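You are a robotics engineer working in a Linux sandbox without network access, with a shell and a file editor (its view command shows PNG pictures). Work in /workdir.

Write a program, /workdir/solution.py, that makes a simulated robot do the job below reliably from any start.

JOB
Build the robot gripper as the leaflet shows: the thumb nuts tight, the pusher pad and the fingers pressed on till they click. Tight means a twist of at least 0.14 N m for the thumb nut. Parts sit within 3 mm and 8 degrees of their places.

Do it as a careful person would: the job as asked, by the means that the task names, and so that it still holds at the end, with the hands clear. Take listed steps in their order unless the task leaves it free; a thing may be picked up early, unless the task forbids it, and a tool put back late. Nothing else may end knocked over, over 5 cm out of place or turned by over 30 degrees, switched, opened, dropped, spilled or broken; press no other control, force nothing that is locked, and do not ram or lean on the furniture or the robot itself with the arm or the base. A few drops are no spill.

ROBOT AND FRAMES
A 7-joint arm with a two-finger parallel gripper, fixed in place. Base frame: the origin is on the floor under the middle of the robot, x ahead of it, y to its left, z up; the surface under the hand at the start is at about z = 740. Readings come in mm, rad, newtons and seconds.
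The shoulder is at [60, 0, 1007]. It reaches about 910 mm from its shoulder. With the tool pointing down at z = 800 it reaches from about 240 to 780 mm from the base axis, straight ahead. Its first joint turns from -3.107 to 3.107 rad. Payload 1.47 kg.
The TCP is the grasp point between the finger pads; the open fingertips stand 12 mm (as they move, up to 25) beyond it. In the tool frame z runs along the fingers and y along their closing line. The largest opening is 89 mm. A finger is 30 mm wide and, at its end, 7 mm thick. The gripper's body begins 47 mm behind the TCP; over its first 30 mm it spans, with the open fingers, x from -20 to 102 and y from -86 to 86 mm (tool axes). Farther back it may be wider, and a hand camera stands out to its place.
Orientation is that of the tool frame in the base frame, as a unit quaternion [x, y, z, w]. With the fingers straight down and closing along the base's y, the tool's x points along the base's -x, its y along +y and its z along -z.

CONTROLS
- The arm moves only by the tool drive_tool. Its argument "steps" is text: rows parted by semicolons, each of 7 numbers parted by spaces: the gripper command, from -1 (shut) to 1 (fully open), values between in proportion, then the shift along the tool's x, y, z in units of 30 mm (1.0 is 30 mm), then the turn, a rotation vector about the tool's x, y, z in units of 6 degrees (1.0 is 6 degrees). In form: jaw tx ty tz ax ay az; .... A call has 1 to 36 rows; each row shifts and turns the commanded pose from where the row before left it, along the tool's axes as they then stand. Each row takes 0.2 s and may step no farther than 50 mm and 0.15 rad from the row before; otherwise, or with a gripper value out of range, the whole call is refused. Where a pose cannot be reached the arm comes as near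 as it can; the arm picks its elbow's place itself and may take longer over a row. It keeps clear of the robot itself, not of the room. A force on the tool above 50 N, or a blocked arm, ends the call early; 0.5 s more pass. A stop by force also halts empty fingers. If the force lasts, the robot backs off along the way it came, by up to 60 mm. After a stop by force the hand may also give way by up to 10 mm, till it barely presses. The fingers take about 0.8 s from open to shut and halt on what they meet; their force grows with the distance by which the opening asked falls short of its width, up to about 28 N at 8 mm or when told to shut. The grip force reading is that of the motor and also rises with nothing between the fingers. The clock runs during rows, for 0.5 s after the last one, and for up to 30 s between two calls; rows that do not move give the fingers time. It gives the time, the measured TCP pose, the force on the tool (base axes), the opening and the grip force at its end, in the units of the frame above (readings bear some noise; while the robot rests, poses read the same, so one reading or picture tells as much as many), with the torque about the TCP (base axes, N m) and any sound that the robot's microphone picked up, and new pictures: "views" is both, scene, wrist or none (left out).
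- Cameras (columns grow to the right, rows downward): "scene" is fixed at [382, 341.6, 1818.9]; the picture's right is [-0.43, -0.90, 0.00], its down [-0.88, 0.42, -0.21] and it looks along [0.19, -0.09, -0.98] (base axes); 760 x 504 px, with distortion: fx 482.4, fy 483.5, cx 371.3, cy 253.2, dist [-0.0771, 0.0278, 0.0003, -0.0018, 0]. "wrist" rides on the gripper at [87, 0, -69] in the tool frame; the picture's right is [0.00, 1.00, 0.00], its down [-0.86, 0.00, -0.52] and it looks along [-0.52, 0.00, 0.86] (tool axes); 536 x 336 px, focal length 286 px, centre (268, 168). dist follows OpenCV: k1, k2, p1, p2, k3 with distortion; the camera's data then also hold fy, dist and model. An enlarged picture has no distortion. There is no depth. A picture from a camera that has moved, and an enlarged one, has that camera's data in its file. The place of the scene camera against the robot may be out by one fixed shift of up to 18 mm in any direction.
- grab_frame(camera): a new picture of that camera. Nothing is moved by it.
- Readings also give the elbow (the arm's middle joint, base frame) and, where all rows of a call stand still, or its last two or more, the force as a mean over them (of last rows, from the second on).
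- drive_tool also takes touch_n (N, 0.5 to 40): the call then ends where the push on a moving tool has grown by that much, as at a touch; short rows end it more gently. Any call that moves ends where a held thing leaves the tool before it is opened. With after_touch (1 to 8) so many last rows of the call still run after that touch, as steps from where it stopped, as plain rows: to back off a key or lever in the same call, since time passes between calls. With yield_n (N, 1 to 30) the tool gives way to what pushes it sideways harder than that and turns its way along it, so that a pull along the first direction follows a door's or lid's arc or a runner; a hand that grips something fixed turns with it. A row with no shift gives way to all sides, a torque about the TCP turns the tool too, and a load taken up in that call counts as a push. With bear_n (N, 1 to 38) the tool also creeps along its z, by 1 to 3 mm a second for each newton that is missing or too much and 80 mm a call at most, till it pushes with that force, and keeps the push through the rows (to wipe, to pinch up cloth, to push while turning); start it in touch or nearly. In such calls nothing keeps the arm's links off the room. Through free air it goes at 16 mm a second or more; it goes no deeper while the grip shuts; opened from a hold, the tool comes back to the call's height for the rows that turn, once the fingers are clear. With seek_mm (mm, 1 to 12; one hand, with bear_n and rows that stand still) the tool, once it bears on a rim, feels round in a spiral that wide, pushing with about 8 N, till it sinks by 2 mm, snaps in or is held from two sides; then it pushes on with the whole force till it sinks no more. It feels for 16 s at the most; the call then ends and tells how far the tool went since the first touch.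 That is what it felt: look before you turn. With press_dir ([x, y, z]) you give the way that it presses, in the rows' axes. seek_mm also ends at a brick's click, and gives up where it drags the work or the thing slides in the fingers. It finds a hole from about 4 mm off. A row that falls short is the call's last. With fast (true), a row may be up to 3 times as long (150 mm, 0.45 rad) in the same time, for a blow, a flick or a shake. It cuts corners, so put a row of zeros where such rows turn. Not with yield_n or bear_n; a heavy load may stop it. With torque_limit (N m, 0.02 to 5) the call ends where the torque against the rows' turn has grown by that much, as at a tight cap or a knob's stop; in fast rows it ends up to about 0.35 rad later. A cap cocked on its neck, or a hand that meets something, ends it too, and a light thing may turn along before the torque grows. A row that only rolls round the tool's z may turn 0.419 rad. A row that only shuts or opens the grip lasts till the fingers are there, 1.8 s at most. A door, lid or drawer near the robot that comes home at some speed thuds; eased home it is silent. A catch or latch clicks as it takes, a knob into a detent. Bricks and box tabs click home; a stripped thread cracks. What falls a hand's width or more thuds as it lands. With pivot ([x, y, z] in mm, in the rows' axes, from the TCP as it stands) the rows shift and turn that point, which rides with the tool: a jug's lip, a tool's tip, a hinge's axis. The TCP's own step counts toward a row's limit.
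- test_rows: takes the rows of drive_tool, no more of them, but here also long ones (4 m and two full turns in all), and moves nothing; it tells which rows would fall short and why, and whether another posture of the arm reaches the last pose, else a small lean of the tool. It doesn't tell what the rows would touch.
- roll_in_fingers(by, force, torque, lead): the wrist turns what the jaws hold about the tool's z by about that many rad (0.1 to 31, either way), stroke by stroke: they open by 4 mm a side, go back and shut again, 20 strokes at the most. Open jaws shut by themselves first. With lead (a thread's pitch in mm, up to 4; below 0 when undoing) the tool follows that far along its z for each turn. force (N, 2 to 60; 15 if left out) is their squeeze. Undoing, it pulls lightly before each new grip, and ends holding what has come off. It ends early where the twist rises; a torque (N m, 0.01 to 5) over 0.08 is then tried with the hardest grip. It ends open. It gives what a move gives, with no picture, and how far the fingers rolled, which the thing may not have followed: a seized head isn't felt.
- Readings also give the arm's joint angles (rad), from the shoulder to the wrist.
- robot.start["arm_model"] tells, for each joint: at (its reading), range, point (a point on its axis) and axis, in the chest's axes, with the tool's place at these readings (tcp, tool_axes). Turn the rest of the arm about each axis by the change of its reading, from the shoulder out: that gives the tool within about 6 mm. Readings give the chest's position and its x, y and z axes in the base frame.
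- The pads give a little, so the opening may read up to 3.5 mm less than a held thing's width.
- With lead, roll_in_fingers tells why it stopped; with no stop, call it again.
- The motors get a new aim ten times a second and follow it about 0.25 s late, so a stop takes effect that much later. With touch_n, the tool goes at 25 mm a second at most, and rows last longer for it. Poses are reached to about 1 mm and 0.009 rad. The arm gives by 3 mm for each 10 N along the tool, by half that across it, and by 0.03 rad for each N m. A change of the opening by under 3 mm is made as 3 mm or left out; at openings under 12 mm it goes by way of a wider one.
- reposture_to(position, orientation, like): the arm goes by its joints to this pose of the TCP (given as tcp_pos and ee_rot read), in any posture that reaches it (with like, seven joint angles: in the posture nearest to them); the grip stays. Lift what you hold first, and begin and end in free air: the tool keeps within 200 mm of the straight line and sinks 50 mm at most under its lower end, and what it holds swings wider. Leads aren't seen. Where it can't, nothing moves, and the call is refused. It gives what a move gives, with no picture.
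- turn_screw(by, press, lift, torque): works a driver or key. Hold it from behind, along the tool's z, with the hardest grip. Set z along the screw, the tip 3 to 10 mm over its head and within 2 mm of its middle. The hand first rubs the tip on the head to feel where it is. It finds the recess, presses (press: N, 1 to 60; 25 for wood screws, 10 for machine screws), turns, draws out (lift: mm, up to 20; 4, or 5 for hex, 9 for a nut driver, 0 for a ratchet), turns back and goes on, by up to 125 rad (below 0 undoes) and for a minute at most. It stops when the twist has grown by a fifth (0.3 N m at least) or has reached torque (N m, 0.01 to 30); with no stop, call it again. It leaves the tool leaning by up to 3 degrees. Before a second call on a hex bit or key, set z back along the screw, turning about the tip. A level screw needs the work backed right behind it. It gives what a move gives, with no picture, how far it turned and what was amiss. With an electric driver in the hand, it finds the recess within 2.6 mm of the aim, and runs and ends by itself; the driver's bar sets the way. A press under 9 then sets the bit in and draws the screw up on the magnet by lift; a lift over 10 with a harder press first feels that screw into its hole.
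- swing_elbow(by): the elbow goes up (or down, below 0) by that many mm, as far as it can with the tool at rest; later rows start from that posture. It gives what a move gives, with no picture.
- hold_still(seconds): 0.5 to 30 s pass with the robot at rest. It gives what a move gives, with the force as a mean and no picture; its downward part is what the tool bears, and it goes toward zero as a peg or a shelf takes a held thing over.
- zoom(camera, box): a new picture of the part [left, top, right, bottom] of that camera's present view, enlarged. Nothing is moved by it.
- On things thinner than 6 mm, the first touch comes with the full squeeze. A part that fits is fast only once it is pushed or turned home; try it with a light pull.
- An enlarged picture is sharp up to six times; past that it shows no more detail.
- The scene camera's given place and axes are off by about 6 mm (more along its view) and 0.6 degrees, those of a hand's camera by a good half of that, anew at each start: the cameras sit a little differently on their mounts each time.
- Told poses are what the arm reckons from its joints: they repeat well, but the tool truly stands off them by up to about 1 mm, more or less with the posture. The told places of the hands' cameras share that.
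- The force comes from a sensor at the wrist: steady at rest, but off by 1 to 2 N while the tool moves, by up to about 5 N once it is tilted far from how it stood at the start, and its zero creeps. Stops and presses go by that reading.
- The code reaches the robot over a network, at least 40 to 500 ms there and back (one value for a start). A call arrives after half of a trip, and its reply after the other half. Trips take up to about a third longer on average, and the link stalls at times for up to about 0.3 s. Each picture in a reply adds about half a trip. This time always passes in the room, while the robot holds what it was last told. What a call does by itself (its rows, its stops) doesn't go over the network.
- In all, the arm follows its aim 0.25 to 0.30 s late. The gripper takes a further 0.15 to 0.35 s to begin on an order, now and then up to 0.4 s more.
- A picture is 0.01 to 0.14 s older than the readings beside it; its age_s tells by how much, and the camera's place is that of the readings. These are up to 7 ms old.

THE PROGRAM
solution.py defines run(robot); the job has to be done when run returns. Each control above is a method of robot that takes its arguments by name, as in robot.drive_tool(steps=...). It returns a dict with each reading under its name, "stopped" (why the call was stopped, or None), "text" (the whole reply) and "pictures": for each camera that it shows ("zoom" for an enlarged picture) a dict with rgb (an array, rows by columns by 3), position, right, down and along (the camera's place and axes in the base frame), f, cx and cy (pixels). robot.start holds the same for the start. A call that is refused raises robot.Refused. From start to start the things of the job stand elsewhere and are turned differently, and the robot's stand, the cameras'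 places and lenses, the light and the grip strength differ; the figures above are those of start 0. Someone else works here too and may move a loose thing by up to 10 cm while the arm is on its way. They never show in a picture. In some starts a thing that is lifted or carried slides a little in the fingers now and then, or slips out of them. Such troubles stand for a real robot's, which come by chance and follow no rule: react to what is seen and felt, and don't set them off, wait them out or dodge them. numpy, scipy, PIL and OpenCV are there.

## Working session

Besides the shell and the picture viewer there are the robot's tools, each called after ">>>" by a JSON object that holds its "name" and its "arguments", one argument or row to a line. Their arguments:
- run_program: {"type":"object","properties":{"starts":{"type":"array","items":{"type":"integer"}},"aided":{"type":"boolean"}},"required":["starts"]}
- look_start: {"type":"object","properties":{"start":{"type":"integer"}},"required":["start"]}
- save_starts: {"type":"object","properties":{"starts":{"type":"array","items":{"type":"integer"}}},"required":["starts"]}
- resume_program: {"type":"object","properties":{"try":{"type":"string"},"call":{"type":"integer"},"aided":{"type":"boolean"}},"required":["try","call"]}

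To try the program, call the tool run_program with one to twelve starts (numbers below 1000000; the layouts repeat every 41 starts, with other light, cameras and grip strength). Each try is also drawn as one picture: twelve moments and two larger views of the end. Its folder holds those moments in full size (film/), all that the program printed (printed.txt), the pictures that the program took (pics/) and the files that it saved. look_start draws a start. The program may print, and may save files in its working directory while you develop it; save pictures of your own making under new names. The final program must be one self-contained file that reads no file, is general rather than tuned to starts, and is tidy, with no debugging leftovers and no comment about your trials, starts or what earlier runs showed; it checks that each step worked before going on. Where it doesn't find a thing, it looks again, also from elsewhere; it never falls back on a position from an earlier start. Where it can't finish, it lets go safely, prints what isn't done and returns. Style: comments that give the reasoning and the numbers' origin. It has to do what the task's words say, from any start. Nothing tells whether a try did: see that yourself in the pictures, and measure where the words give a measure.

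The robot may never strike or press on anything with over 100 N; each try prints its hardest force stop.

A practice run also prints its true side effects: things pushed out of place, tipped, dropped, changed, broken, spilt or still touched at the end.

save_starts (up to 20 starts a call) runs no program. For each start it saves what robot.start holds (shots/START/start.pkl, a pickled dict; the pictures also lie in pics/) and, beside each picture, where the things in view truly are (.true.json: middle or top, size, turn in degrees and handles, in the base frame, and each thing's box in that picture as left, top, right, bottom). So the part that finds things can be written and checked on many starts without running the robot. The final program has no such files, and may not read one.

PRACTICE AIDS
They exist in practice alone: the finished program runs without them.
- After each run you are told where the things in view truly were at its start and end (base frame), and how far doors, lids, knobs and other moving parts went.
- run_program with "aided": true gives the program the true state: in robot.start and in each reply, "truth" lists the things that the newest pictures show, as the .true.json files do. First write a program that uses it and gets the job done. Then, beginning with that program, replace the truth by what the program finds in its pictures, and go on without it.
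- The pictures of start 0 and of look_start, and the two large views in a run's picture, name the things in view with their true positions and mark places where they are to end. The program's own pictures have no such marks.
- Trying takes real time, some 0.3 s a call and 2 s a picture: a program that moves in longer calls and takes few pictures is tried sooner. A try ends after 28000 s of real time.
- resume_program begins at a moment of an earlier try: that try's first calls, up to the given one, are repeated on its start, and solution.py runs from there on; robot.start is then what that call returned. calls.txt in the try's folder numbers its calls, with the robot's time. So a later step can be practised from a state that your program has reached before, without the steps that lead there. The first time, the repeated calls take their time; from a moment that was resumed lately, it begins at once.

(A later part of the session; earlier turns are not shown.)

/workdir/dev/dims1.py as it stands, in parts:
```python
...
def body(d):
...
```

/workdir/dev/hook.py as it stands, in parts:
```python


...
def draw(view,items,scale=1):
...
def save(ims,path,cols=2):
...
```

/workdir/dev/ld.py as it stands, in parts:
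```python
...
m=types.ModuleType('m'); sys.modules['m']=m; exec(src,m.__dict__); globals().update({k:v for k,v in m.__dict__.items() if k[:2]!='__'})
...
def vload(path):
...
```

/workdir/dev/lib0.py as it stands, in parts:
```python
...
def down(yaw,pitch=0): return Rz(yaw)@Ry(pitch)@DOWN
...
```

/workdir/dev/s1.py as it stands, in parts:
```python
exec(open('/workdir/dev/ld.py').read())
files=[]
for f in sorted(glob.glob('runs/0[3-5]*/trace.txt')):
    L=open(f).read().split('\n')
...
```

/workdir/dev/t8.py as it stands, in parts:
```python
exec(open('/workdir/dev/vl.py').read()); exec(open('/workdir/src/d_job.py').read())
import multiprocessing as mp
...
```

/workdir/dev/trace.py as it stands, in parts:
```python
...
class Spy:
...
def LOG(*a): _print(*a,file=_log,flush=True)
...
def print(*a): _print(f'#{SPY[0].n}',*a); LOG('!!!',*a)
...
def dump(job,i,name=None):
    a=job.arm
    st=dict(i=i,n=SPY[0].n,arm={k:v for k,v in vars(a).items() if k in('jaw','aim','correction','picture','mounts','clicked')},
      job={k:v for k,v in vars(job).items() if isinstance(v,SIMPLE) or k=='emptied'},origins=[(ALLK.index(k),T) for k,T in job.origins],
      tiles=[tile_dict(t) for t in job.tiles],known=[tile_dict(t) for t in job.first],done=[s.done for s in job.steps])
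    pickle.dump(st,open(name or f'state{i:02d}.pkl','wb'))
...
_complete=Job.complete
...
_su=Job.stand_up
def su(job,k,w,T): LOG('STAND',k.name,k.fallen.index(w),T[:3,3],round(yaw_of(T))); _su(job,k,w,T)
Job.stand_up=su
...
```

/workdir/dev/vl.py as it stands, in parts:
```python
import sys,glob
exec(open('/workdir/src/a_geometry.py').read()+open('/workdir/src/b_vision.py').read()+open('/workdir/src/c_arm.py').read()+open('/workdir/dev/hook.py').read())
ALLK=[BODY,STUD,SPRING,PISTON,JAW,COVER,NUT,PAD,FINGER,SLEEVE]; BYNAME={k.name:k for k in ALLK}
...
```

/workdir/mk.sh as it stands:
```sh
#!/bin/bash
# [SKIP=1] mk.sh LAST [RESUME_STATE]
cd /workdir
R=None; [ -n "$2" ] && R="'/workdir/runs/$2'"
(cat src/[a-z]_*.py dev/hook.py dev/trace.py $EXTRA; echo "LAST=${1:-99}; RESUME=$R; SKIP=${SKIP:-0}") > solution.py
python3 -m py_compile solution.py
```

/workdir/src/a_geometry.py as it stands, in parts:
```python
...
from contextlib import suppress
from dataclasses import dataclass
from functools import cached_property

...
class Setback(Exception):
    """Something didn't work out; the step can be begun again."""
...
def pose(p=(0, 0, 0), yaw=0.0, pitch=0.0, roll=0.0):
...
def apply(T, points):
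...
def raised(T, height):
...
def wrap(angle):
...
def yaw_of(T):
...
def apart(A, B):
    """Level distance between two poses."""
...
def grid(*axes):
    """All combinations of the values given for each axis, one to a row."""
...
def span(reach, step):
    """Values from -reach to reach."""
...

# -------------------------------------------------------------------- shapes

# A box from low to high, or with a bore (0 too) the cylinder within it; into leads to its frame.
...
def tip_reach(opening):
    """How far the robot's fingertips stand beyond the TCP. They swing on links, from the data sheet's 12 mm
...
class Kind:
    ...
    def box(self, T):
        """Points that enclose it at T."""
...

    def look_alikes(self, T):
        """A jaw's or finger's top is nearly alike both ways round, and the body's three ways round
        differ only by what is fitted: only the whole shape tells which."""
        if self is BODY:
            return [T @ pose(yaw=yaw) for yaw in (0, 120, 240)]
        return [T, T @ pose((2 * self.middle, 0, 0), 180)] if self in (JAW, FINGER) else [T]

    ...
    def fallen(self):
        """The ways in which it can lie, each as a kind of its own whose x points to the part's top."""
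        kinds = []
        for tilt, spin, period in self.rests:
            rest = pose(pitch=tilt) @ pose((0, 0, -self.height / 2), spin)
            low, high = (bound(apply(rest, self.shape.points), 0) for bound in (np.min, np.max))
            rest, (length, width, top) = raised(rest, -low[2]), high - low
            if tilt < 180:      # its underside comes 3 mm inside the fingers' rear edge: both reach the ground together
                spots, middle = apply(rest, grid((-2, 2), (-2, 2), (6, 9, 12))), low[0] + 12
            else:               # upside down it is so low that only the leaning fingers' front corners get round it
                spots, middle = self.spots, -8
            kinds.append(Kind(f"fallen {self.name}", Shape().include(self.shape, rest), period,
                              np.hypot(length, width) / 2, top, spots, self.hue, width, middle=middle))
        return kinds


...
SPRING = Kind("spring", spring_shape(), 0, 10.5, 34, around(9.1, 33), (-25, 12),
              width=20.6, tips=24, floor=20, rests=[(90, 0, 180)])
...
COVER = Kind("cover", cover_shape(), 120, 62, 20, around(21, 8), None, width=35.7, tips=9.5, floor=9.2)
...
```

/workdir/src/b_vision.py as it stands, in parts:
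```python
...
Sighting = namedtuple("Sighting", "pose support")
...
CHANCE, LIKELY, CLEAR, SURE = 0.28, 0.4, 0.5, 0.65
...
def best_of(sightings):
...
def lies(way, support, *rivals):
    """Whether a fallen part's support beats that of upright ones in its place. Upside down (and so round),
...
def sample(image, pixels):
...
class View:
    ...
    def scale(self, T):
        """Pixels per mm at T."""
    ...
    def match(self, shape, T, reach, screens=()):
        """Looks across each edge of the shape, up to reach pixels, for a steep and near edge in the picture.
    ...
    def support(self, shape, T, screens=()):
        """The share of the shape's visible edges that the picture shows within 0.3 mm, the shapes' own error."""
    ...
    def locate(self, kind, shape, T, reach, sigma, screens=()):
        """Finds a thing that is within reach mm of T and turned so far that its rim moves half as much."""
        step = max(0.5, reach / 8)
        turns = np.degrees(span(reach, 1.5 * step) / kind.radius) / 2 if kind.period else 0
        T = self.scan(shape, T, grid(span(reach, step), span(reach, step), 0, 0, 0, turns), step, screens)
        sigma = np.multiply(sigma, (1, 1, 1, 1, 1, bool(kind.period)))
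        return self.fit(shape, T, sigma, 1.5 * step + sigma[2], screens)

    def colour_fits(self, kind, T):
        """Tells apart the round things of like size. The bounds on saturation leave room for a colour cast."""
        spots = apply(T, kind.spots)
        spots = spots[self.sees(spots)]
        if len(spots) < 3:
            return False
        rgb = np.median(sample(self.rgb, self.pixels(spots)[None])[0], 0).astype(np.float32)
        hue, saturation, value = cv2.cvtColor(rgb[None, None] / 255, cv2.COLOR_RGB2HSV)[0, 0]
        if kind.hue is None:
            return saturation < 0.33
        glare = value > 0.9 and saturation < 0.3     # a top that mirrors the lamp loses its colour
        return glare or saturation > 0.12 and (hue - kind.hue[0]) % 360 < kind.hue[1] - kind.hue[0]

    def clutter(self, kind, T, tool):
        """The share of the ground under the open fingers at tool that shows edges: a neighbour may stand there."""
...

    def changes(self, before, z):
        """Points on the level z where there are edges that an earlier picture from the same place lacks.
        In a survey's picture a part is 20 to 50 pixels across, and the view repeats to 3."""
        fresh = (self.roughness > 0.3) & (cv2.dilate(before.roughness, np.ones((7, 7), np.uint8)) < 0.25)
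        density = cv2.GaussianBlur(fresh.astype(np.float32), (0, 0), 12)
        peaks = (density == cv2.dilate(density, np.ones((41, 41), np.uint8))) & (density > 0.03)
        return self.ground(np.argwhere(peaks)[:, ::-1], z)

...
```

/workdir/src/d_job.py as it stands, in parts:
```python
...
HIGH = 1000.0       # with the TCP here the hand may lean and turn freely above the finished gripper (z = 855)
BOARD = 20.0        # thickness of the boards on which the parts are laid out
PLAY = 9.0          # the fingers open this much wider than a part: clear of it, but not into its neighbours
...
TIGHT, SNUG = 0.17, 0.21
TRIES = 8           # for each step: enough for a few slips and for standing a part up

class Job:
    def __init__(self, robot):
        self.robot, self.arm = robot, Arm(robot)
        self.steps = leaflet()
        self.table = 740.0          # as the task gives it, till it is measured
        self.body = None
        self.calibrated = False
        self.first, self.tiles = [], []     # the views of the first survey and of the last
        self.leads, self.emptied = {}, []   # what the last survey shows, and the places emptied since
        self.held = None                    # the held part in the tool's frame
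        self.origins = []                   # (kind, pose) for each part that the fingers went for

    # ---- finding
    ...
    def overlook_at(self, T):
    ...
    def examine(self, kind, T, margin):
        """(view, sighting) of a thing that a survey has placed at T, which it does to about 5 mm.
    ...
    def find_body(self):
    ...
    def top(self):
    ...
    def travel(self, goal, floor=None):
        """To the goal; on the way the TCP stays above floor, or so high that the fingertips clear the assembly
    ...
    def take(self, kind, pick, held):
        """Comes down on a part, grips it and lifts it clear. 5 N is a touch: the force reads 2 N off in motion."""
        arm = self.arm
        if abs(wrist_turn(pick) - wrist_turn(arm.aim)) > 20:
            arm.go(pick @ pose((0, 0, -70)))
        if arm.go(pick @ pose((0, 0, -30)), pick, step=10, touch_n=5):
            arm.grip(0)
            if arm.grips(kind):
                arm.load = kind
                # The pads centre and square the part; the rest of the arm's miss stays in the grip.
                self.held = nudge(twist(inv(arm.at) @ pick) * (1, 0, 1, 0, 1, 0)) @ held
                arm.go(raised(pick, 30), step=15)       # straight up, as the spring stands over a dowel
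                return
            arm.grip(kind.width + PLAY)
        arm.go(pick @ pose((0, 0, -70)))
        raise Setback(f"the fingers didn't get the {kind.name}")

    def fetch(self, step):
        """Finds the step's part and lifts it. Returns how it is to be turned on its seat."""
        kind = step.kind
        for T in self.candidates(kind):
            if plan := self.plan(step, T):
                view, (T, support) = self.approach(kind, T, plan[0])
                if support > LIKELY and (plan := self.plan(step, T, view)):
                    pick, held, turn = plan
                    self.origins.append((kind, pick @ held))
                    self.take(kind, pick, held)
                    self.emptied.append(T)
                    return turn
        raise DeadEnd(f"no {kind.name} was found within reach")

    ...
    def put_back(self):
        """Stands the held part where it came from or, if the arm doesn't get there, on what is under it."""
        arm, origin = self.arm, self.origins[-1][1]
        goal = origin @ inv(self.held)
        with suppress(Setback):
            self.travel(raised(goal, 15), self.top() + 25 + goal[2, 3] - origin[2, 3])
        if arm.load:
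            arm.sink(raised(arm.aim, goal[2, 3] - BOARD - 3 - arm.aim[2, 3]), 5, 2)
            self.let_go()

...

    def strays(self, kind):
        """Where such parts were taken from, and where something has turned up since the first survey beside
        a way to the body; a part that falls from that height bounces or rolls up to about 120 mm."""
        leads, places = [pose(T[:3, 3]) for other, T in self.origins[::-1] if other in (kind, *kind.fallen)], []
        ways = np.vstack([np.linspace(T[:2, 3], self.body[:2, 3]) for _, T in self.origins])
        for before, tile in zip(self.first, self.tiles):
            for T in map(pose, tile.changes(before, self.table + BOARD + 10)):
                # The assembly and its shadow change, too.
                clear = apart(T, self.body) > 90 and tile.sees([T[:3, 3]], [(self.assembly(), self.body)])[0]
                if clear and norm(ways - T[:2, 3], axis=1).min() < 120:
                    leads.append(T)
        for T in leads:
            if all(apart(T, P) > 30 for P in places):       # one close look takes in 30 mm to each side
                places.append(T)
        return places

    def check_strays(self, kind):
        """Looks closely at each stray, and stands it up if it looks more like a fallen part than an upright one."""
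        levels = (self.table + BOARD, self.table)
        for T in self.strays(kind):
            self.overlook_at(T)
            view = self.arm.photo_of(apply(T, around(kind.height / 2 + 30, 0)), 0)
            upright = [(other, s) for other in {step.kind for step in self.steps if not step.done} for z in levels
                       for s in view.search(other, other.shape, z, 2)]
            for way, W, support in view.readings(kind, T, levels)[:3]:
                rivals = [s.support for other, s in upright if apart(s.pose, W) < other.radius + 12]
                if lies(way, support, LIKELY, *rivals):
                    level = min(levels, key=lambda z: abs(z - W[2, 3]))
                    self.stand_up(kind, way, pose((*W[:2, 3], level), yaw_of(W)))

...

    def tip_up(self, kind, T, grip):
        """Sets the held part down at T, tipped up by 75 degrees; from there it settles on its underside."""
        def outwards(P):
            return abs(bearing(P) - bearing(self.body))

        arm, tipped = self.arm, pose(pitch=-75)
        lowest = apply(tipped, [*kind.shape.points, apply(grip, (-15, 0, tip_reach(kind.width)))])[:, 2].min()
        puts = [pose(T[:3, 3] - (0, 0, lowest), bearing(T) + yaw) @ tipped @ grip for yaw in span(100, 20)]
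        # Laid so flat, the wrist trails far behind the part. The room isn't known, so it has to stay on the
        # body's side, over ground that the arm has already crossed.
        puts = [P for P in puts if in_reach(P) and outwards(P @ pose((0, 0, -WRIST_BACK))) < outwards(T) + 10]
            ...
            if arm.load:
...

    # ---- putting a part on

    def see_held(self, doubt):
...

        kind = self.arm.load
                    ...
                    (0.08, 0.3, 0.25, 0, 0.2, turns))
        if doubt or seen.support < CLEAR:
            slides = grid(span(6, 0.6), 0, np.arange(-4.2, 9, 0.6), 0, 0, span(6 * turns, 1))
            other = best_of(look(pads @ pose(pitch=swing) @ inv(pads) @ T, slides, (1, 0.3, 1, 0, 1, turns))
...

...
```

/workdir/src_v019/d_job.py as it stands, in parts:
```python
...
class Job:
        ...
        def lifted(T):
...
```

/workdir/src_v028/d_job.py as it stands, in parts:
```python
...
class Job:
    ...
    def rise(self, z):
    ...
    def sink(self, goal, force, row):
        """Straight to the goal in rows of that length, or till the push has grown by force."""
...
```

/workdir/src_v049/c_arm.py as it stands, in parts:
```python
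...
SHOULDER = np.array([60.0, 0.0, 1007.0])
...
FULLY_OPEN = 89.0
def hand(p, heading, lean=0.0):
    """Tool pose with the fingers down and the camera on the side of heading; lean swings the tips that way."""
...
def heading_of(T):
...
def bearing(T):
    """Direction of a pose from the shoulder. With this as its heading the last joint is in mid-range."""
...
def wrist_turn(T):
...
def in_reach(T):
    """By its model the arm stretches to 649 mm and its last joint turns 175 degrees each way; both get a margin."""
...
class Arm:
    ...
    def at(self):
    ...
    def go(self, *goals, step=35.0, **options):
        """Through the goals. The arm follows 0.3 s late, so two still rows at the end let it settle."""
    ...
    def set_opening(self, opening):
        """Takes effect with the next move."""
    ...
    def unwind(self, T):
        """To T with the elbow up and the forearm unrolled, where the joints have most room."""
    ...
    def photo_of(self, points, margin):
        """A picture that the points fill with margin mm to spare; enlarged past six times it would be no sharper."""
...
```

View /workdir/pics/m.png

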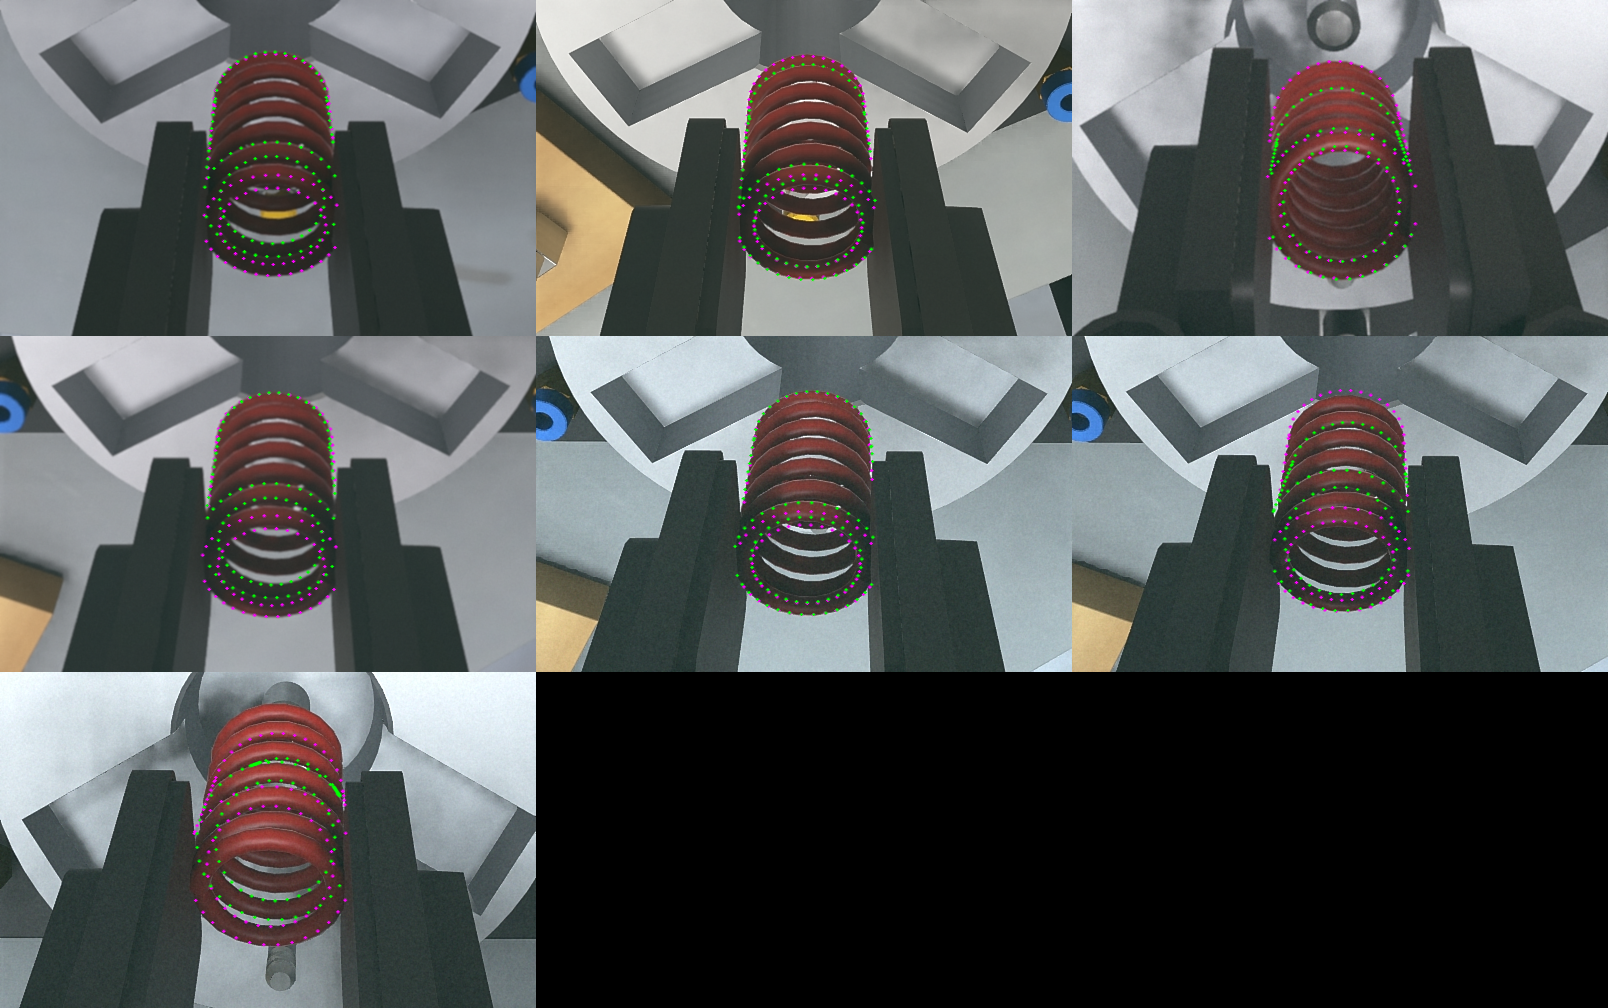

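```bash
cd /workdir; cp -r src src_v052; python3 - <<'E'
import re
p='src/b_vision.py'; s=open(p).read()
s=s.replace('''        """Finds a thing that is within reach mm of T and turned so far that its rim moves half as much."""
        step =''','''        """Finds a thing that is within reach mm of T and turned so far that its rim moves half as much."""
        if kind in SPRING.fallen:
            return self.red_patch(shape, T)
        step =''')
s=s.replace('''    def colour_fits(self, kind, T):''','''    def red_patch(self, shape, T):
        """A lying spring is all edges, and its shape fits on them anywhere. But nothing else is red, so its
        outline is moved till it covers the red best. Crosswise they overlap by half, which gives no support."""
        def overlap(T):
            drawn = filled(self.pixels(apply(T, shape.points)))
            return (drawn & red).sum() / (drawn | red).sum()

        def filled(pixels):
            return cv2.fillConvexPoly(np.zeros(self.rgb.shape[:2], np.uint8), cv2.convexHull(np.int32(pixels)), 1)

        hue, saturation, value = cv2.split(cv2.cvtColor(cv2.blur(self.rgb, (5, 5)) / np.float32(255), cv2.COLOR_RGB2HSV))
        pixels = np.argwhere(((hue + 20) % 360 < 30) & (saturation > 0.4) & (value > 0.1))[:, ::-1]
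        if len(pixels) < 100:
            return Sighting(T, 0.0)
        red = filled(pixels)
        for step in (8, 4, 4, 2, 2, 1, 0.5):
            T = max((T @ pose((x, y, 0), 3 * turn) for x, y, turn in grid(*[span(step, step)] * 3)), key=overlap)
        return Sighting(T, 2 * overlap(T) - 1)

    def colour_fits(self, kind, T):''')
open(p,'w').write(s)
E
cat > dev/s2.py <<'E'
exec(open('/workdir/dev/ld.py').read())
import time
ims=[]
way=SPRING.fallen[0]
for f in sorted(glob.glob('runs/0[2-5]*/trace.txt')):
    for a in open(f):
        if re.match(r'  v\d+ fallen spring',a):
            g=f.replace('trace.txt',a.split()[0]+'.pkl')
            try: view,d=vload(g)
            except Exception as e: print(g,e); continue
            t=time.time()
            s=best_of(view.locate(way,way.shape,d['T']@pose(yaw=y),6,None) for y in ((0,90) if view.scale(d['T'])<4 else (0,)))
            print(g,round(s.support,2),s.pose[:3,3],round(yaw_of(s.pose)),round(time.time()-t,2))
            im=draw(view,[(way.shape,s.pose)]); cv2.putText(im,f'{g[5:-4]} {s.support:.2f}',(4,22),0,.7,(255,255,0),2); ims.append(cv2.resize(im,None,fx=.55,fy=.55))
save(ims[:30],'pics/m.png',5)
E
python3 dev/s2.py
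```

```text
runs/024_start15/v001.pkl 0.0 [382.72 399.04 739.52] 37 0.01
runs/024_start15/v002.pkl 0.0 [382.72 399.04 739.52] 37 0.0
runs/026_start15/v015.pkl 0.15 [498.66 274.15 739.46] 170 0.06
runs/029_start45/v008.pkl 0.0 [466.75 394.7  740.81] 96 0.01
runs/029_start45/v009.pkl -1.0 [918.35 -46.92 740.72] 21 0.06
runs/051_start103/v008.pkl 0.83 [661.64 352.93 741.32] 45 0.07
runs/051_start103/v009.pkl 0.61 [677.86 368.56 741.17] -138 0.03
runs/051_start103/v011.pkl 0.86 [662.31 354.09 761.17] -134 0.03
runs/051_start103/v015.pkl 0.83 [662.74 354.04 741.3 ] 44 0.07
runs/051_start103/v016.pkl 0.61 [677.78 368.66 741.17] -136 0.03
runs/051_start103/v018.pkl 0.52 [663.65 353.08 761.17] 69 0.03
runs/051_start103/v020.pkl 0.77 [671.12 344.4  741.37] -134 0.07
runs/051_start103/v021.pkl 0.57 [674.9  369.68 741.17] -137 0.03
runs/051_start106/v008.pkl 0.7 [577.4   -1.3  761.22] -28 0.07
runs/051_start106/v009.pkl 0.0 [569.66  -4.66 761.16] -127 0.0
runs/052_start101/v009.pkl 0.1 [664.51 291.46 760.93] -96 0.07
runs/052_start83/v009.pkl 0.76 [618.56 298.29 761.43] -98 0.07
runs/052_start83/v010.pkl 0.5 [613.27 299.43 761.39] -130 0.03
runs/052_start83/v011.pkl 0.78 [630.7  298.27 741.39] -137 0.03
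runs/052_start83/v013.pkl 0.74 [633.12 298.11 741.39] -136 0.03
runs/052_start85/v009.pkl 0.84 [618.08 217.97 741.79] 174 0.07
runs/052_start85/v010.pkl 0.73 [619.97 218.36 741.39] 175 0.03
runs/052_start96/v012.pkl 0.83 [673.96 112.29 740.86] -129 0.07
runs/052_start96/v013.pkl 0.5 [676.11 111.83 740.64] 78 0.03
runs/052_start96/v015.pkl 0.06 [665.22 122.88 760.64] -177 0.03
runs/052_start96/v016.pkl 0.49 [675.78 111.79 740.64] 78 0.03
```

View /workdir/pics/m.png

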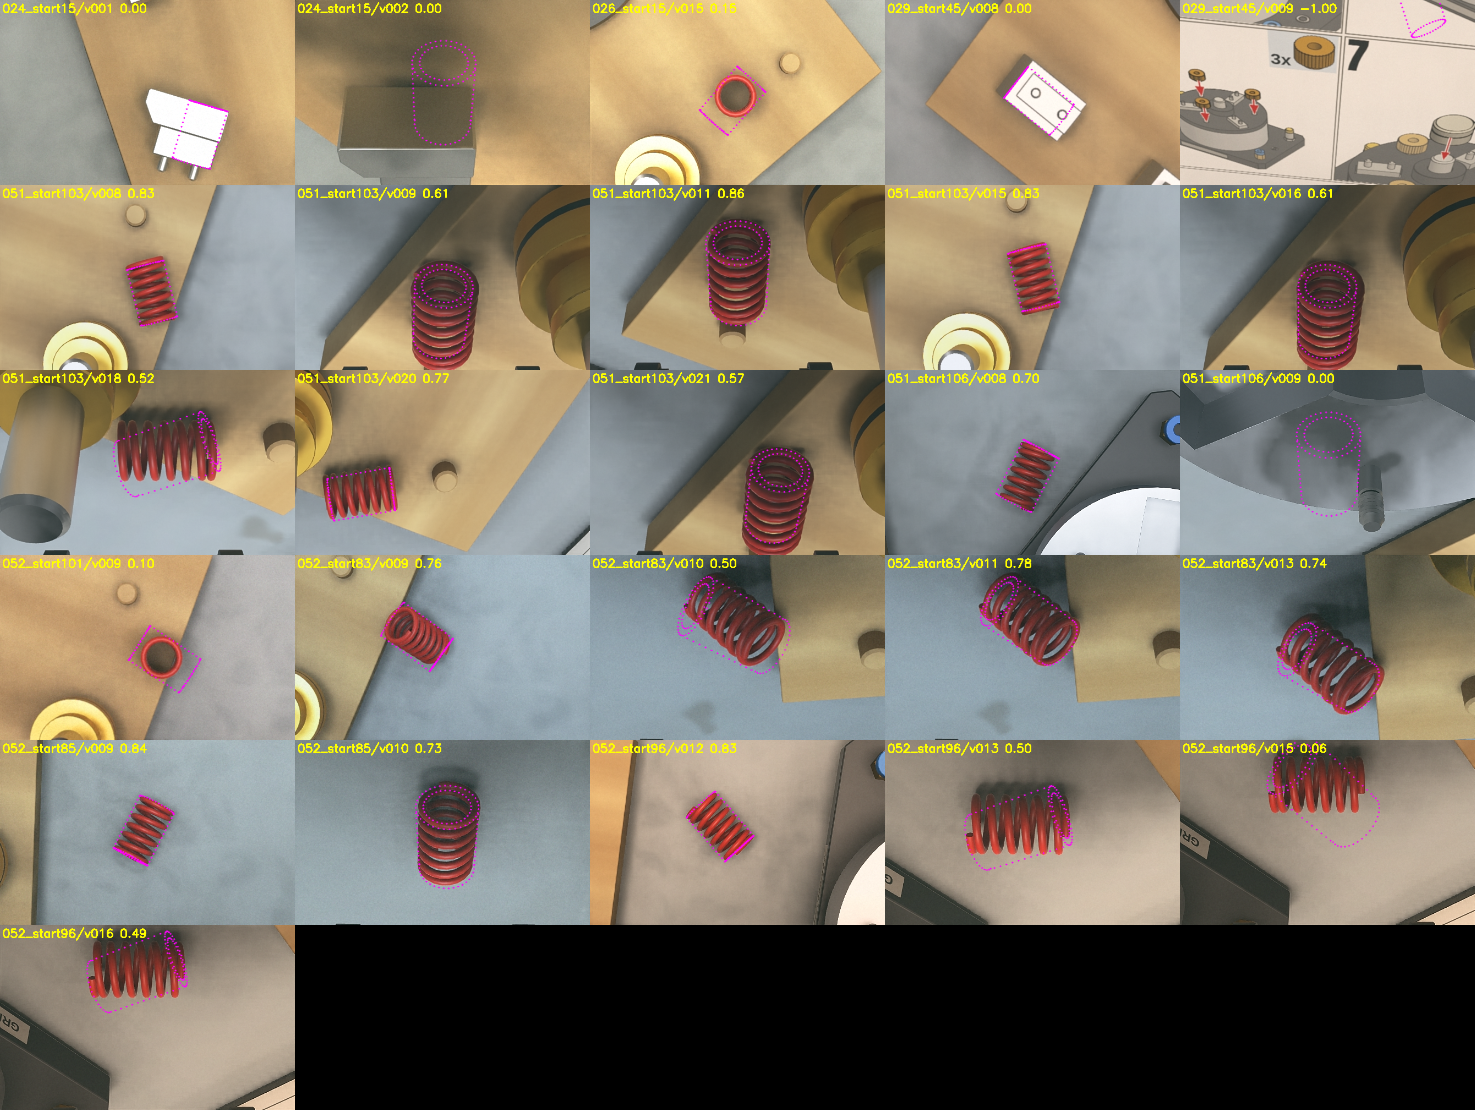

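```bash
cd /workdir; sed -n '128,156p' runs/052_start89/trace.txt | cut -c1-180; echo; grep -n -B12 -A1 "refused\|fell short" runs/052_start83/trace.txt runs/052_start101/trace.txt | grep -E "STAND|stray|!!!" | cut -c1-170 | head -30
```

```text
  #150 drive 10  t=277 p=[ 644.8 -297.7 1065.4] F=[-0.5  0.1 -0.3] w=88.9 M=0.01 G=0.1  
  #152 drive 14  t=282 p=[ 511.1   73.6 1063.9] F=[-0.6 -0.2 -0.1] w=88.9 M=0.02 G=0.0  
stray piston [567.  82.] U=0.16 1@2 0.59 | 1@22 0.38
  v023 fallen piston sup=0.59 at=[567.24  84.21 742.5 ] yaw=-100.0 d=[-0.  0.  0.  0. -0.  0.] px/mm=2.5
STAND piston 1 [567.24  84.21 742.56] -100
  #154 repos   t=292 p=[571.4 107.6 960.1] F=[-0.3  0.  -0.2] w=88.9 M=0.01 G=0.0  
  #155 drive 7  t=294 p=[569.5  94.8 839.3] F=[-0.2 -0.4  0.1] w=52.6 M=0.01 G=0.0  
  v024 fallen piston sup=0.72 at=[567.22  82.82 742.56] yaw=-100.0 d=[ 1.38  0.23  0.    0.    0.   -0.  ] px/mm=2.4
  v025 piston sup=0.12 at=[565.84  83.63 742.56] yaw=-100.0 d=[ 0.82 -1.28  0.    0.    0.    0.  ] px/mm=2.4
  #157 drive 11 {'touch_n': 5} t=299 p=[571.1 105.9 770.2] F=[-0.4 -0.3  0.1] w=52.6 M=0.01 G=0.0  
  #158 drive 1  t=301 p=[571.  106.1 770.2] F=[-0.1 -1.  -0.3] w=43.3 M=0.01 G=27.9  
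  #159 drive 4  t=302 p=[571.3 105.6 799.8] F=[ 0.2 -0.3 -3.1] w=43.3 M=0.02 G=27.2  
  #160 drive 8  t=305 p=[ 564.7   71.1 1000.2] F=[-0.4 -0.4 -2.9] w=43.3 M=0.0 G=27.9  
  #164 repos   t=311 p=[546.1  58.6 960.1] F=[-0.1 -0.8 -2.7] w=43.3 M=0.09 G=27.6  
  #165 drive 11 {'touch_n': 10} t=316 p=[545.2  57.8 865.6] F=[-0.4 -0.5 -3. ] w=43.3 M=0.04 G=27.7  
  #166 drive 36 {'touch_n': 4} t=319 p=[545.2  56.9 831.4] F=[-0.4 -0.7 -3.2] w=43.3 M=0.06 G=27.4 stopped in row 13: TOUCH 
  #167 drive 7  t=321 p=[ 544.3   56.8 1000.4] F=[-0.4 -0.8 -3.5] w=43.3 M=0.07 G=27.8  
  #168 repos   t=325 p=[534.8  77.8 959.6] F=[-0.1 -0.5 -3.1] w=43.3 M=0.1 G=27.8  
  #169 drive 11 {'touch_n': 10} t=330 p=[535.2  77.8 865.5] F=[-0.4 -0.3 -3. ] w=43.3 M=0.05 G=27.3  
  #170 drive 36 {'touch_n': 4} t=335 p=[534.7  77.2 803.2] F=[-0.1 -0.8 -3. ] w=43.3 M=0.13 G=27.3 stopped in row 23: TOUCH 
  #171 drive 8  t=338 p=[534.4  77.2 999.7] F=[-0.4 -0.8 -3.2] w=43.3 M=0.12 G=27.8  
  #172 repos   t=340 p=[538.9  67.5 959.6] F=[ 0.2 -0.5 -2.8] w=43.3 M=0.11 G=27.5  
  #173 drive 11 {'touch_n': 10} t=345 p=[538.5  66.9 866.6] F=[-0.3 -0.5 -3.2] w=43.3 M=0.07 G=27.7  
  #174 drive 36 {'touch_n': 4} t=349 p=[537.6  66.6 819.1] F=[-0.5 -0.5 -2.6] w=43.3 M=0.07 G=28.2 stopped in row 18: TOUCH 
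!!! Setback: a fallen piston had to be stood up.
  #175 drive 35  t=357 p=[571.3 105.7 785.7] F=[-0.5  0.1 -2.9] w=43.3 M=-0.01 G=27.3  
  #176 drive 21 {'touch_n': 5} t=360 p=[571.7 106.5 767.7] F=[-0.6 -0.2 -1.9] w=43.3 M=-0.01 G=27.8 stopped in row 13: TOUCH 
  #177 drive 3  t=362 p=[571.8 106.7 767.8] F=[-0.3 -0.1 -2.4] w=43.3 M=0.0 G=27.6  
  #178 drive 1  t=363 p=[570.8 106.3 767.9] F=[ 0.  -0.5 -0.2] w=52.6 M=0.01 G=0.0  

runs/052_start83/trace.txt-272-stray jaw [619. 283.] U=0.20 0@1 0.41 | 1@21 0.43 | 0@21 0.38
runs/052_start83/trace.txt-274-STAND jaw 0 [622.79 304.13 741.39] -108
runs/052_start83/trace.txt-279-STAND jaw 1 [605.73 297.43 761.39] -4
runs/052_start83/trace.txt:283:!!! Setback: the arm fell short of its goal.
runs/052_start83/trace.txt-341-stray jaw [448. 349.] U=0.00 5@21 0.32 | 5@1 0.32 | 4@21 0.32
runs/052_start83/trace.txt-344-stray jaw [619. 283.] U=0.20 0@1 0.49 | 1@21 0.45 | 4@21 0.36
runs/052_start83/trace.txt-346-STAND jaw 0 [622.58 302.68 741.39] -112
runs/052_start83/trace.txt-351-STAND jaw 1 [606.01 297.49 761.39] -4
runs/052_start83/trace.txt:353:!!! Setback: the robot refused a move (it found no way there; nothing moved).
runs/052_start83/trace.txt-410-stray jaw [445. 432.] U=0.00 5@21 0.32
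runs/052_start83/trace.txt-413-stray jaw [448. 349.] U=0.00 5@21 0.32 | 4@21 0.32 | 5@1 0.32
runs/052_start83/trace.txt-416-stray jaw [500. 271.] U=0.80 0@1 0.53 | 2@21 0.51 | 0@21 0.49
runs/052_start83/trace.txt-419-stray jaw [620. 283.] U=0.20 0@1 0.39 | 0@21 0.39 | 1@21 0.43
runs/052_start83/trace.txt-421-STAND jaw 1 [605.91 297.26 761.39] -4
runs/052_start83/trace.txt:422:!!! Setback: the robot refused a move (it found no way there; nothing moved).
runs/052_start83/trace.txt-441-stray jaw [445. 432.] U=0.00 
runs/052_start83/trace.txt-443-stray jaw [448. 349.] U=0.07 4@1 0.32 | 4@21 0.32 | 5@1 0.32
runs/052_start83/trace.txt-446-stray jaw [500. 272.] U=0.78 0@2 0.62 | 2@21 0.51 | 0@21 0.48
runs/052_start83/trace.txt-449-stray jaw [620. 282.] U=0.20 1@21 0.43 | 0@21 0.38 | 0@1 0.38
runs/052_start83/trace.txt-451-STAND jaw 1 [605.91 297.32 761.39] -4
runs/052_start83/trace.txt:452:!!! Setback: the robot refused a move (it found no way there; nothing moved).
runs/052_start83/trace.txt-480-stray jaw [619. 282.] U=0.20 0@21 0.40 | 1@21 0.44 | 0@1 0.38
runs/052_start83/trace.txt-482-STAND jaw 0 [624.49 300.33 761.39] -106
runs/052_start83/trace.txt-488-STAND jaw 1 [605.74 297.23 761.39] -4
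runs/052_start83/trace.txt:492:!!! Setback: the arm fell short of its goal.
runs/052_start83/trace.txt-493-!!! DEADEND the jaw couldn't be fitted
runs/052_start101/trace.txt-103-stray piston [605. 316.] U=0.73 0@1 0.16 | 1@1 0.15 | 1@21 0.15
runs/052_start101/trace.txt-106-stray piston [686. 276.] U=0.00 0@21 0.41 | 0@1 0.40 | 1@21 0.14
runs/052_start101/trace.txt-108-STAND piston 0 [683.24 303.43 760.85] 96
runs/052_start101/trace.txt:109:!!! Setback: the robot refused a move (it found no way there; nothing moved).
```

```bash
cd /workdir; python3 - <<'E'
p='src/a_geometry.py'; s=open(p).read()
s=s.replace("from dataclasses import dataclass\n","from dataclasses import dataclass, replace\n")
s=s.replace('''    def look_alikes(self, T):''','''    def look_alikes(self, T):''')
s=s.replace('''# -------------------------------------------------------------------- shapes
''','''def bounds(points):
    return points.min(0), points.max(0)


# -------------------------------------------------------------------- shapes
''')
s=s.replace("low, high = (bound(apply(rest, self.shape.points), 0) for bound in (np.min, np.max))","low, high = bounds(apply(rest, self.shape.points))")
open(p,'w').write(s)

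p='src/b_vision.py'; s=open(p).read()
a=s.index("    def red_patch"); b=s.index("    def colour_fits")
s=s[:a]+'''    def red_patch(self, shape, T):
        """A lying spring is all edges, and its shape fits on them anywhere. But no other part is red, so its
        outline is moved till it covers the red best. An overlap of a half, as crosswise, is no support."""
        def filled(pixels):
            return cv2.fillConvexPoly(np.zeros(self.rgb.shape[:2], np.uint8), cv2.convexHull(np.int32(pixels)), 1)

        def overlap(T):
            drawn = filled(self.pixels(apply(T, shape.points)))
            return (drawn & patch).sum() / (drawn | patch).sum()

        hue, saturation, _ = cv2.split(cv2.cvtColor(cv2.blur(self.rgb, (5, 5)) / np.float32(255), cv2.COLOR_RGB2HSV))
        red = np.uint8(((hue + 20) % 360 < 30) & (saturation > 0.4))        # the boards' hue is about 30
        red = cv2.morphologyEx(red, cv2.MORPH_CLOSE, np.ones((9, 9)))       # joins the coils
        contours = cv2.findContours(red, cv2.RETR_EXTERNAL, cv2.CHAIN_APPROX_SIMPLE)[0]
        if not contours:
            return Sighting(T, 0.0)
        patch = filled(max(contours, key=cv2.contourArea))
        for step in (8, 4, 4, 2, 2, 1, 0.5):
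            T = max((T @ pose((x, y, 0), 3 * turn) for x, y, turn in grid(*[span(step, step)] * 3)), key=overlap)
        return Sighting(T, 2 * overlap(T) - 1)

'''+s[b:]
s=s.replace('''    def changes(self, before, z):''','''    def room(self, points):
        """How bare the ground about each point is, from 0 to 1. In a survey's picture 35 pixels are 25 mm."""
        bare = cv2.GaussianBlur(np.float32(self.roughness < 0.25), (0, 0), 35, borderType=cv2.BORDER_CONSTANT)
        return sample(bare, self.pixels(points)[None])[0]

    def changes(self, before, z):''')
open(p,'w').write(s)

p='src/d_job.py'; s=open(p).read()
def rep(a,b):
    global s
    assert s.count(a)==1,(s.count(a),a); s=s.replace(a,b)
rep("TRIES = 8           # for each step: enough for a few slips and for standing a part up",
    "TRIES = 10          # for each step: enough for a few slips, and for pulling a part clear and standing it up")
rep('''        self.origins = []                   # (kind, pose) for each part that the fingers went for
''','''        self.origins = []                   # (kind, pose) for each part that the fingers went for or moved
        self.missed = []                    # poses at which they didn't get it
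''')
rep('''        arm.go(pick @ pose((0, 0, -70)))
        raise Setback(f"the fingers didn't get the {kind.name}")
''','''        self.missed.append(pick @ held)
        arm.go(pick @ pose((0, 0, -70)))
        raise Setback(f"the fingers didn't get the {kind.name}")

    def pick_up(self, kind, pick, held):
        """Takes a loose part. If that has failed in this place before, something is likely in the fingers' way."""
        T = pick @ held
        self.origins.append((kind, T))
        if kind is not COVER and any(apart(T, P) < 10 for P in self.missed):
            self.pull_clear(kind, T)
        self.take(kind, pick, held)
''')
rep('''                    self.origins.append((kind, pick @ held))
                    self.take(kind, pick, held)
''','''                    self.pick_up(kind, pick, held)
''')
rep('''        """Stands the held part where it came from or, if the arm doesn't get there, on what is under it."""''',
    '''        """Sets the held part down at its origin or, if the arm doesn't get there, on what is under it."""''')
rep('''            arm.sink(raised(arm.aim, goal[2, 3] - BOARD - 3 - arm.aim[2, 3]), 5, 2)
''','''            arm.sink(raised(arm.aim, self.table + 15 - arm.aim[2, 3]), 5, 2)      # so deep, it is sure to touch
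''')
rep('''    def strays(self, kind):''','''    def ways(self):
        """Points on the ways along which parts have been carried, at the boards' level."""
        points = np.vstack([np.linspace(T[:2, 3], self.body[:2, 3]) for _, T in self.origins])
        return np.c_[points, np.full(len(points), self.table + BOARD)]

    def strays(self, kind):''')
rep('''        ways = np.vstack([np.linspace(T[:2, 3], self.body[:2, 3]) for _, T in self.origins])
''','')
rep("norm(ways - T[:2, 3], axis=1).min() < 120","norm(self.ways() - T[:3, 3], axis=1).min() < 120")
a=s.index("                    level = min(levels"); b=s.index("    def tip_up")
s=s[:a]+'''                    W = pose((*W[:2, 3], min(levels, key=lambda z: abs(z - W[2, 3]))), yaw_of(W))
                    if near := self.lean_towards(way, W):
                        self.stand_up(kind, way, *near)
                    elif support > SURE:
                        self.pull_clear(way, W)

    def swing_over(self, T):
        """High above T, in a posture that leaves the joints room for an unusual turn or lean."""
        self.arm.rise(HIGH)
        self.arm.unwind(raised(T, HIGH - 40 - T[2, 3]))

    def lean_towards(self, way, guess):
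        """Brings the fingers 70 mm short of a lying part. Returns its pose and the grip, unless there is no way.
        The hand leans forward to take it, so that it needn't lie flat to set it down."""
        arm = self.arm
        poses = sorted((guess @ pose(yaw=yaw) for yaw in np.arange(0, 360, way.period or 45)),
                       key=lambda T: abs(wrist_turn(T)))
        for lean, T in itertools.product((20, 10), poses):
            height = 2 + 15 * np.sin(np.radians(lean))      # the fingers' low corners stay 2 mm above the ground
            grip = hand((way.middle, 0, height), 0, -lean) @ pose((0, 0, -tip_reach(way.width)))
            short = T @ grip @ pose((0, 0, -70))
            if in_reach(T @ grip):
                with suppress(Setback):
                    self.swing_over(short)
                    arm.set_opening(way.width + PLAY)
                    if arm.go(short, touch_n=8) and norm(arm.at[:3, 3] - short[:3, 3]) < 5:
                        return T, grip
        return None

    def stand_up(self, kind, way, guess, grip):
        """If a close look bears out that the part lies that way, takes it and tips it up."""
        view, (T, support) = self.examine(way, guess, 12 if way.period else 24)
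        upright = view.locate(kind, kind.shape, raised(guess, T[2, 3] - guess[2, 3]), 8, (3, 3, 0, 0, 0, 5))
        # Were it on another level than is thought, it would seem shifted from this slant.
        if lies(way, support, CLEAR, upright.support) and apart(T, guess) < 4:
            self.pick_up(way, T @ grip, inv(grip))
            self.tip_up(way, T, grip)
            if self.arm.load:
                self.set_aside(way)
            raise Setback(f"a {way.name} had to be stood up")

'''+s[b:]
rep('''    # ---- putting a part on
''','''    def pull_clear(self, kind, T):
        """Gets a part away from what it has come to rest against. Any grip will do for that, so the fingers come
        straight down at each of six headings, those with least under them first, till they find room beside it."""
        arm, options, self.missed = self.arm, [], []
        self.overlook_at(T)
        view = arm.photo_of(kind.box(T), 25)
        away = np.degrees(np.arctan2(*(T - self.body)[1::-1, 3]))       # the camera stands out 102 mm to that side
        for turn, shift in grid(span(75, 15)[::2], (0, -10, 10)):
            ground = pose((*T[:2, 3], self.table), away + turn)
            low, high = bounds(apply(inv(ground) @ T, kind.shape.points))
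            (x, y, _), width = (low + high) / 2, high[1] - low[1]
            pick = ground @ hand((x + shift, y, 3 + tip_reach(0)), 0)
            if in_reach(pick) and width + PLAY < FULLY_OPEN:
                # A narrow grip holds best, and one off the middle worst: 20 mm count as 4 % of clutter.
                options.append((view.clutter(replace(kind, width=width), T, pick) + (width + abs(shift)) / 500,
                                width, pick))
        for _, width, pick in sorted(options, key=lambda option: option[0]):
            arm.set_opening(width + PLAY)
            self.travel(lifted(pick, self.top() + 45))
            level = pick if arm.sink(pick, 5, 10) else raised(pick, BOARD)      # the part may be on a board
            if arm.at[2, 3] < level[2, 3] + 2:
                arm.go(level)
                arm.grip(0)
                if arm.opening > 8:         # the thinnest place on any part, a finger's post, is 10 mm thick
                    arm.load = replace(kind, width=arm.opening + 1)
                    self.held = inv(level) @ pose((*T[:2, 3], self.table), yaw_of(T))
                    arm.go(raised(level, 30), step=15)
                    self.set_aside(kind)
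                    break
        raise Setback(f"the {kind.name} is too close to something")

    def set_aside(self, kind):
        """Makes the barest spot near the ways the held part's origin, to which it is put back. It has to be clear of
        the body's foot, and within 580 mm of the shoulder for the hand to lean forward there."""
        spots = np.vstack([self.ways() + shift for shift in grid(span(40, 40), span(40, 40), 0)])
        spots = spots[norm(spots[:, :2] - self.body[:2, 3], axis=1) > 140]
        too_far = np.maximum(norm(spots[:, :2] - SHOULDER[:2], axis=1) - 580, 0)
        spot = spots[(np.max([tile.room(spots) for tile in self.tiles], 0) - too_far / 500).argmax()]
        # The turn between the hand and the part is shared, so that the wrist has room now and at the next grip.
        between = wrap(heading_of(inv(self.held)))
        self.origins.append((kind, pose(spot, bearing(pose(spot)) - between / 2)))

    # ---- putting a part on
''')
rep("        if doubt or seen.support < CLEAR:\n","        if (doubt or seen.support < CLEAR) and kind is not SPRING:      # a freer fit would take one coil for another\n")
open(p,'w').write(s)
E
cat src/[a-z]_*.py | awk 'length>120' ; grep -n "self.tiles, self.leads = \[\], {}" src/d_job.py; python3 dev/s2.py | cut -c1-60
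```

```text
662:                self.tiles, self.leads = [], {}     # things may have moved
runs/024_start15/v001.pkl 0.0 [382.72 399.04 739.52] 37 0.01
runs/024_start15/v002.pkl 0.0 [382.72 399.04 739.52] 37 0.0
runs/026_start15/v015.pkl 0.15 [498.66 274.15 739.46] 170 0.
runs/029_start45/v008.pkl 0.0 [466.75 394.7  740.81] 96 0.01
runs/029_start45/v009.pkl -1.0 [918.35 -46.92 740.72] 21 0.0
runs/051_start103/v008.pkl 0.83 [661.64 352.93 741.32] 45 0.
runs/051_start103/v009.pkl 0.61 [677.86 368.56 741.17] -138 
runs/051_start103/v011.pkl 0.86 [662.31 354.09 761.17] -134 
runs/051_start103/v015.pkl 0.83 [662.74 354.04 741.3 ] 44 0.
runs/051_start103/v016.pkl 0.34 [678.42 370.43 741.17] -129 
runs/051_start103/v018.pkl 0.52 [663.65 353.08 761.17] 69 0.
runs/051_start103/v020.pkl 0.77 [671.12 344.4  741.37] -134 
runs/051_start103/v021.pkl 0.57 [674.9  369.68 741.17] -137 
runs/051_start106/v008.pkl 0.7 [577.4   -1.3  761.22] -28 0.
runs/051_start106/v009.pkl 0.0 [569.66  -4.66 761.16] -127 0
runs/052_start101/v009.pkl 0.1 [664.51 291.46 760.93] -96 0.
runs/052_start83/v009.pkl 0.76 [618.56 298.29 761.43] -98 0.
runs/052_start83/v010.pkl 0.5 [613.27 299.43 761.39] -130 0.
runs/052_start83/v011.pkl 0.78 [630.7  298.27 741.39] -137 0
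runs/052_start83/v013.pkl 0.74 [633.12 298.11 741.39] -136 0
runs/052_start85/v009.pkl 0.84 [618.08 217.97 741.79] 174 0.
runs/052_start85/v010.pkl 0.48 [627.59 217.77 741.39] 172 0.
runs/052_start96/v012.pkl 0.83 [673.96 112.29 740.86] -129 0
runs/052_start96/v013.pkl 0.3 [679.34 114.93 740.64] -153 0.
runs/052_start96/v015.pkl -0.06 [671.01 119.48 760.64] 150 0
runs/052_start96/v016.pkl 0.29 [679.04 114.45 740.64] -153 0
```

```bash
cd /workdir; python3 - <<'E'
p='src/b_vision.py'; s=open(p).read()
s=s.replace("np.ones((9, 9)))       # joins the coils","np.ones((31, 31)))     # joins the coils, at 5 pixels a mm")
open(p,'w').write(s)
p='src/d_job.py'; s=open(p).read()
a=s.index("        away = np.degrees"); b=s.index("            low, high = bounds(apply(inv(ground)")
s=s[:a]+'''        for yaw, shift in grid(np.arange(0, 360, 30), (0, -10, 10)):
            ground = pose((*T[:2, 3], self.table), yaw_of(T) + yaw)
'''+s[b:]
s=s.replace('''            if in_reach(pick) and width + PLAY < FULLY_OPEN:
''','''            away = (inv(ground) @ self.body)[0, 3] < 0      # the camera's side, where the hand stands out by 102 mm
            if away and in_reach(pick) and width + PLAY < FULLY_OPEN:
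''')
open(p,'w').write(s)
p='dev/trace.py'; s=open(p).read()
s=s.replace("def su(job,k,w,T): LOG('STAND',k.name,k.fallen.index(w),T[:3,3],round(yaw_of(T))); _su(job,k,w,T)",
"""def su(job,k,w,T,g): LOG('STAND',k.name,k.fallen.index(w),T[:3,3],round(yaw_of(T))); _su(job,k,w,T,g)
_pc=Job.pull_clear
def pc(job,k,T): LOG('PULL',k.name,T[:3,3],round(yaw_of(T))); _pc(job,k,T)
Job.pull_clear=pc
_sa=Job.set_aside
def sa(job,k): _sa(job,k); T=job.origins[-1][1]; LOG('ASIDE',T[:3,3],round(yaw_of(T)),max(t.room(T[None,:3,3])[0] for t in job.tiles))
Job.set_aside=sa""")
s=s.replace("k=='emptied'","k in('emptied','missed')")
open(p,'w').write(s)
E
python3 dev/s2.py | cut -c1-60 | grep -E "85/v010|103/v01[16]"; ls runs/052_start99/retry* runs/052_start92/retry* | head -40 | tr '\n' ' '; sed -n 1,12p runs/052_start99/printed.txt; cat src/[a-z]_*.py | awk 'length>120'
```

```text
runs/051_start103/v011.pkl 0.86 [662.31 354.09 761.17] -134 
runs/051_start103/v016.pkl 0.58 [677.78 368.66 741.17] -136 
runs/052_start85/v010.pkl 0.73 [619.97 218.36 741.39] 175 0.
#37 Setback: the thumb nut slipped out of the fingers.
#69 Setback: the fingers didn't get the thumb nut.
#109 Setback: a fallen thumb nut had to be stood up.
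#145 Setback: the fingers didn't get the fallen thumb nut.
#176 Setback: the fingers didn't get the fallen thumb nut.
#207 Setback: the fingers didn't get the fallen thumb nut.
#238 Setback: the fingers didn't get the fallen thumb nut.
#269 Setback: the fingers didn't get the fallen thumb nut.
#269 DEADEND the thumb nut couldn't be fitted
#327 Setback: the finger slipped out of the fingers.
#378 Setback: the fingers didn't get the fallen finger.
#409 Setback: the fingers didn't get the fallen finger.
ls: cannot access 'runs/052_start99/retry*': No such file or directory
ls: cannot access 'runs/052_start92/retry*': No such file or directory
```

```bash
cd /workdir; cat > dev/smoke.py <<'E'

# ---- practice only: pretend that the first grip missed, so that the part is pulled clear
def run(robot):
    SPY[0]=Spy(robot); job=Job(SPY[0])
    rng=np.random.default_rng(int(abs(robot.start['tcp_pos'][0]*1000+robot.start['tcp_pos'][1]*77)))
    i=int(rng.choice([2,6,10,13])); s=job.steps[i]; once=[]
    _pu=Job.pick_up
    def pu(job,k,pick,held):
        if not once: once.append(1); job.missed.append(pick@held)
        _pu(job,k,pick,held)
    Job.pick_up=pu
    def att(job,s,again):
        if job.body is None: job.find_body()
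        job.fetch(s); print('GOT',s.kind.name); job.put_back()
    Job.attempt=att
    _complete(job,s); job.arm.rise(HIGH)
E
EXTRA="dev/smoke.py" ./mk.sh
```

```text
(no output)
```

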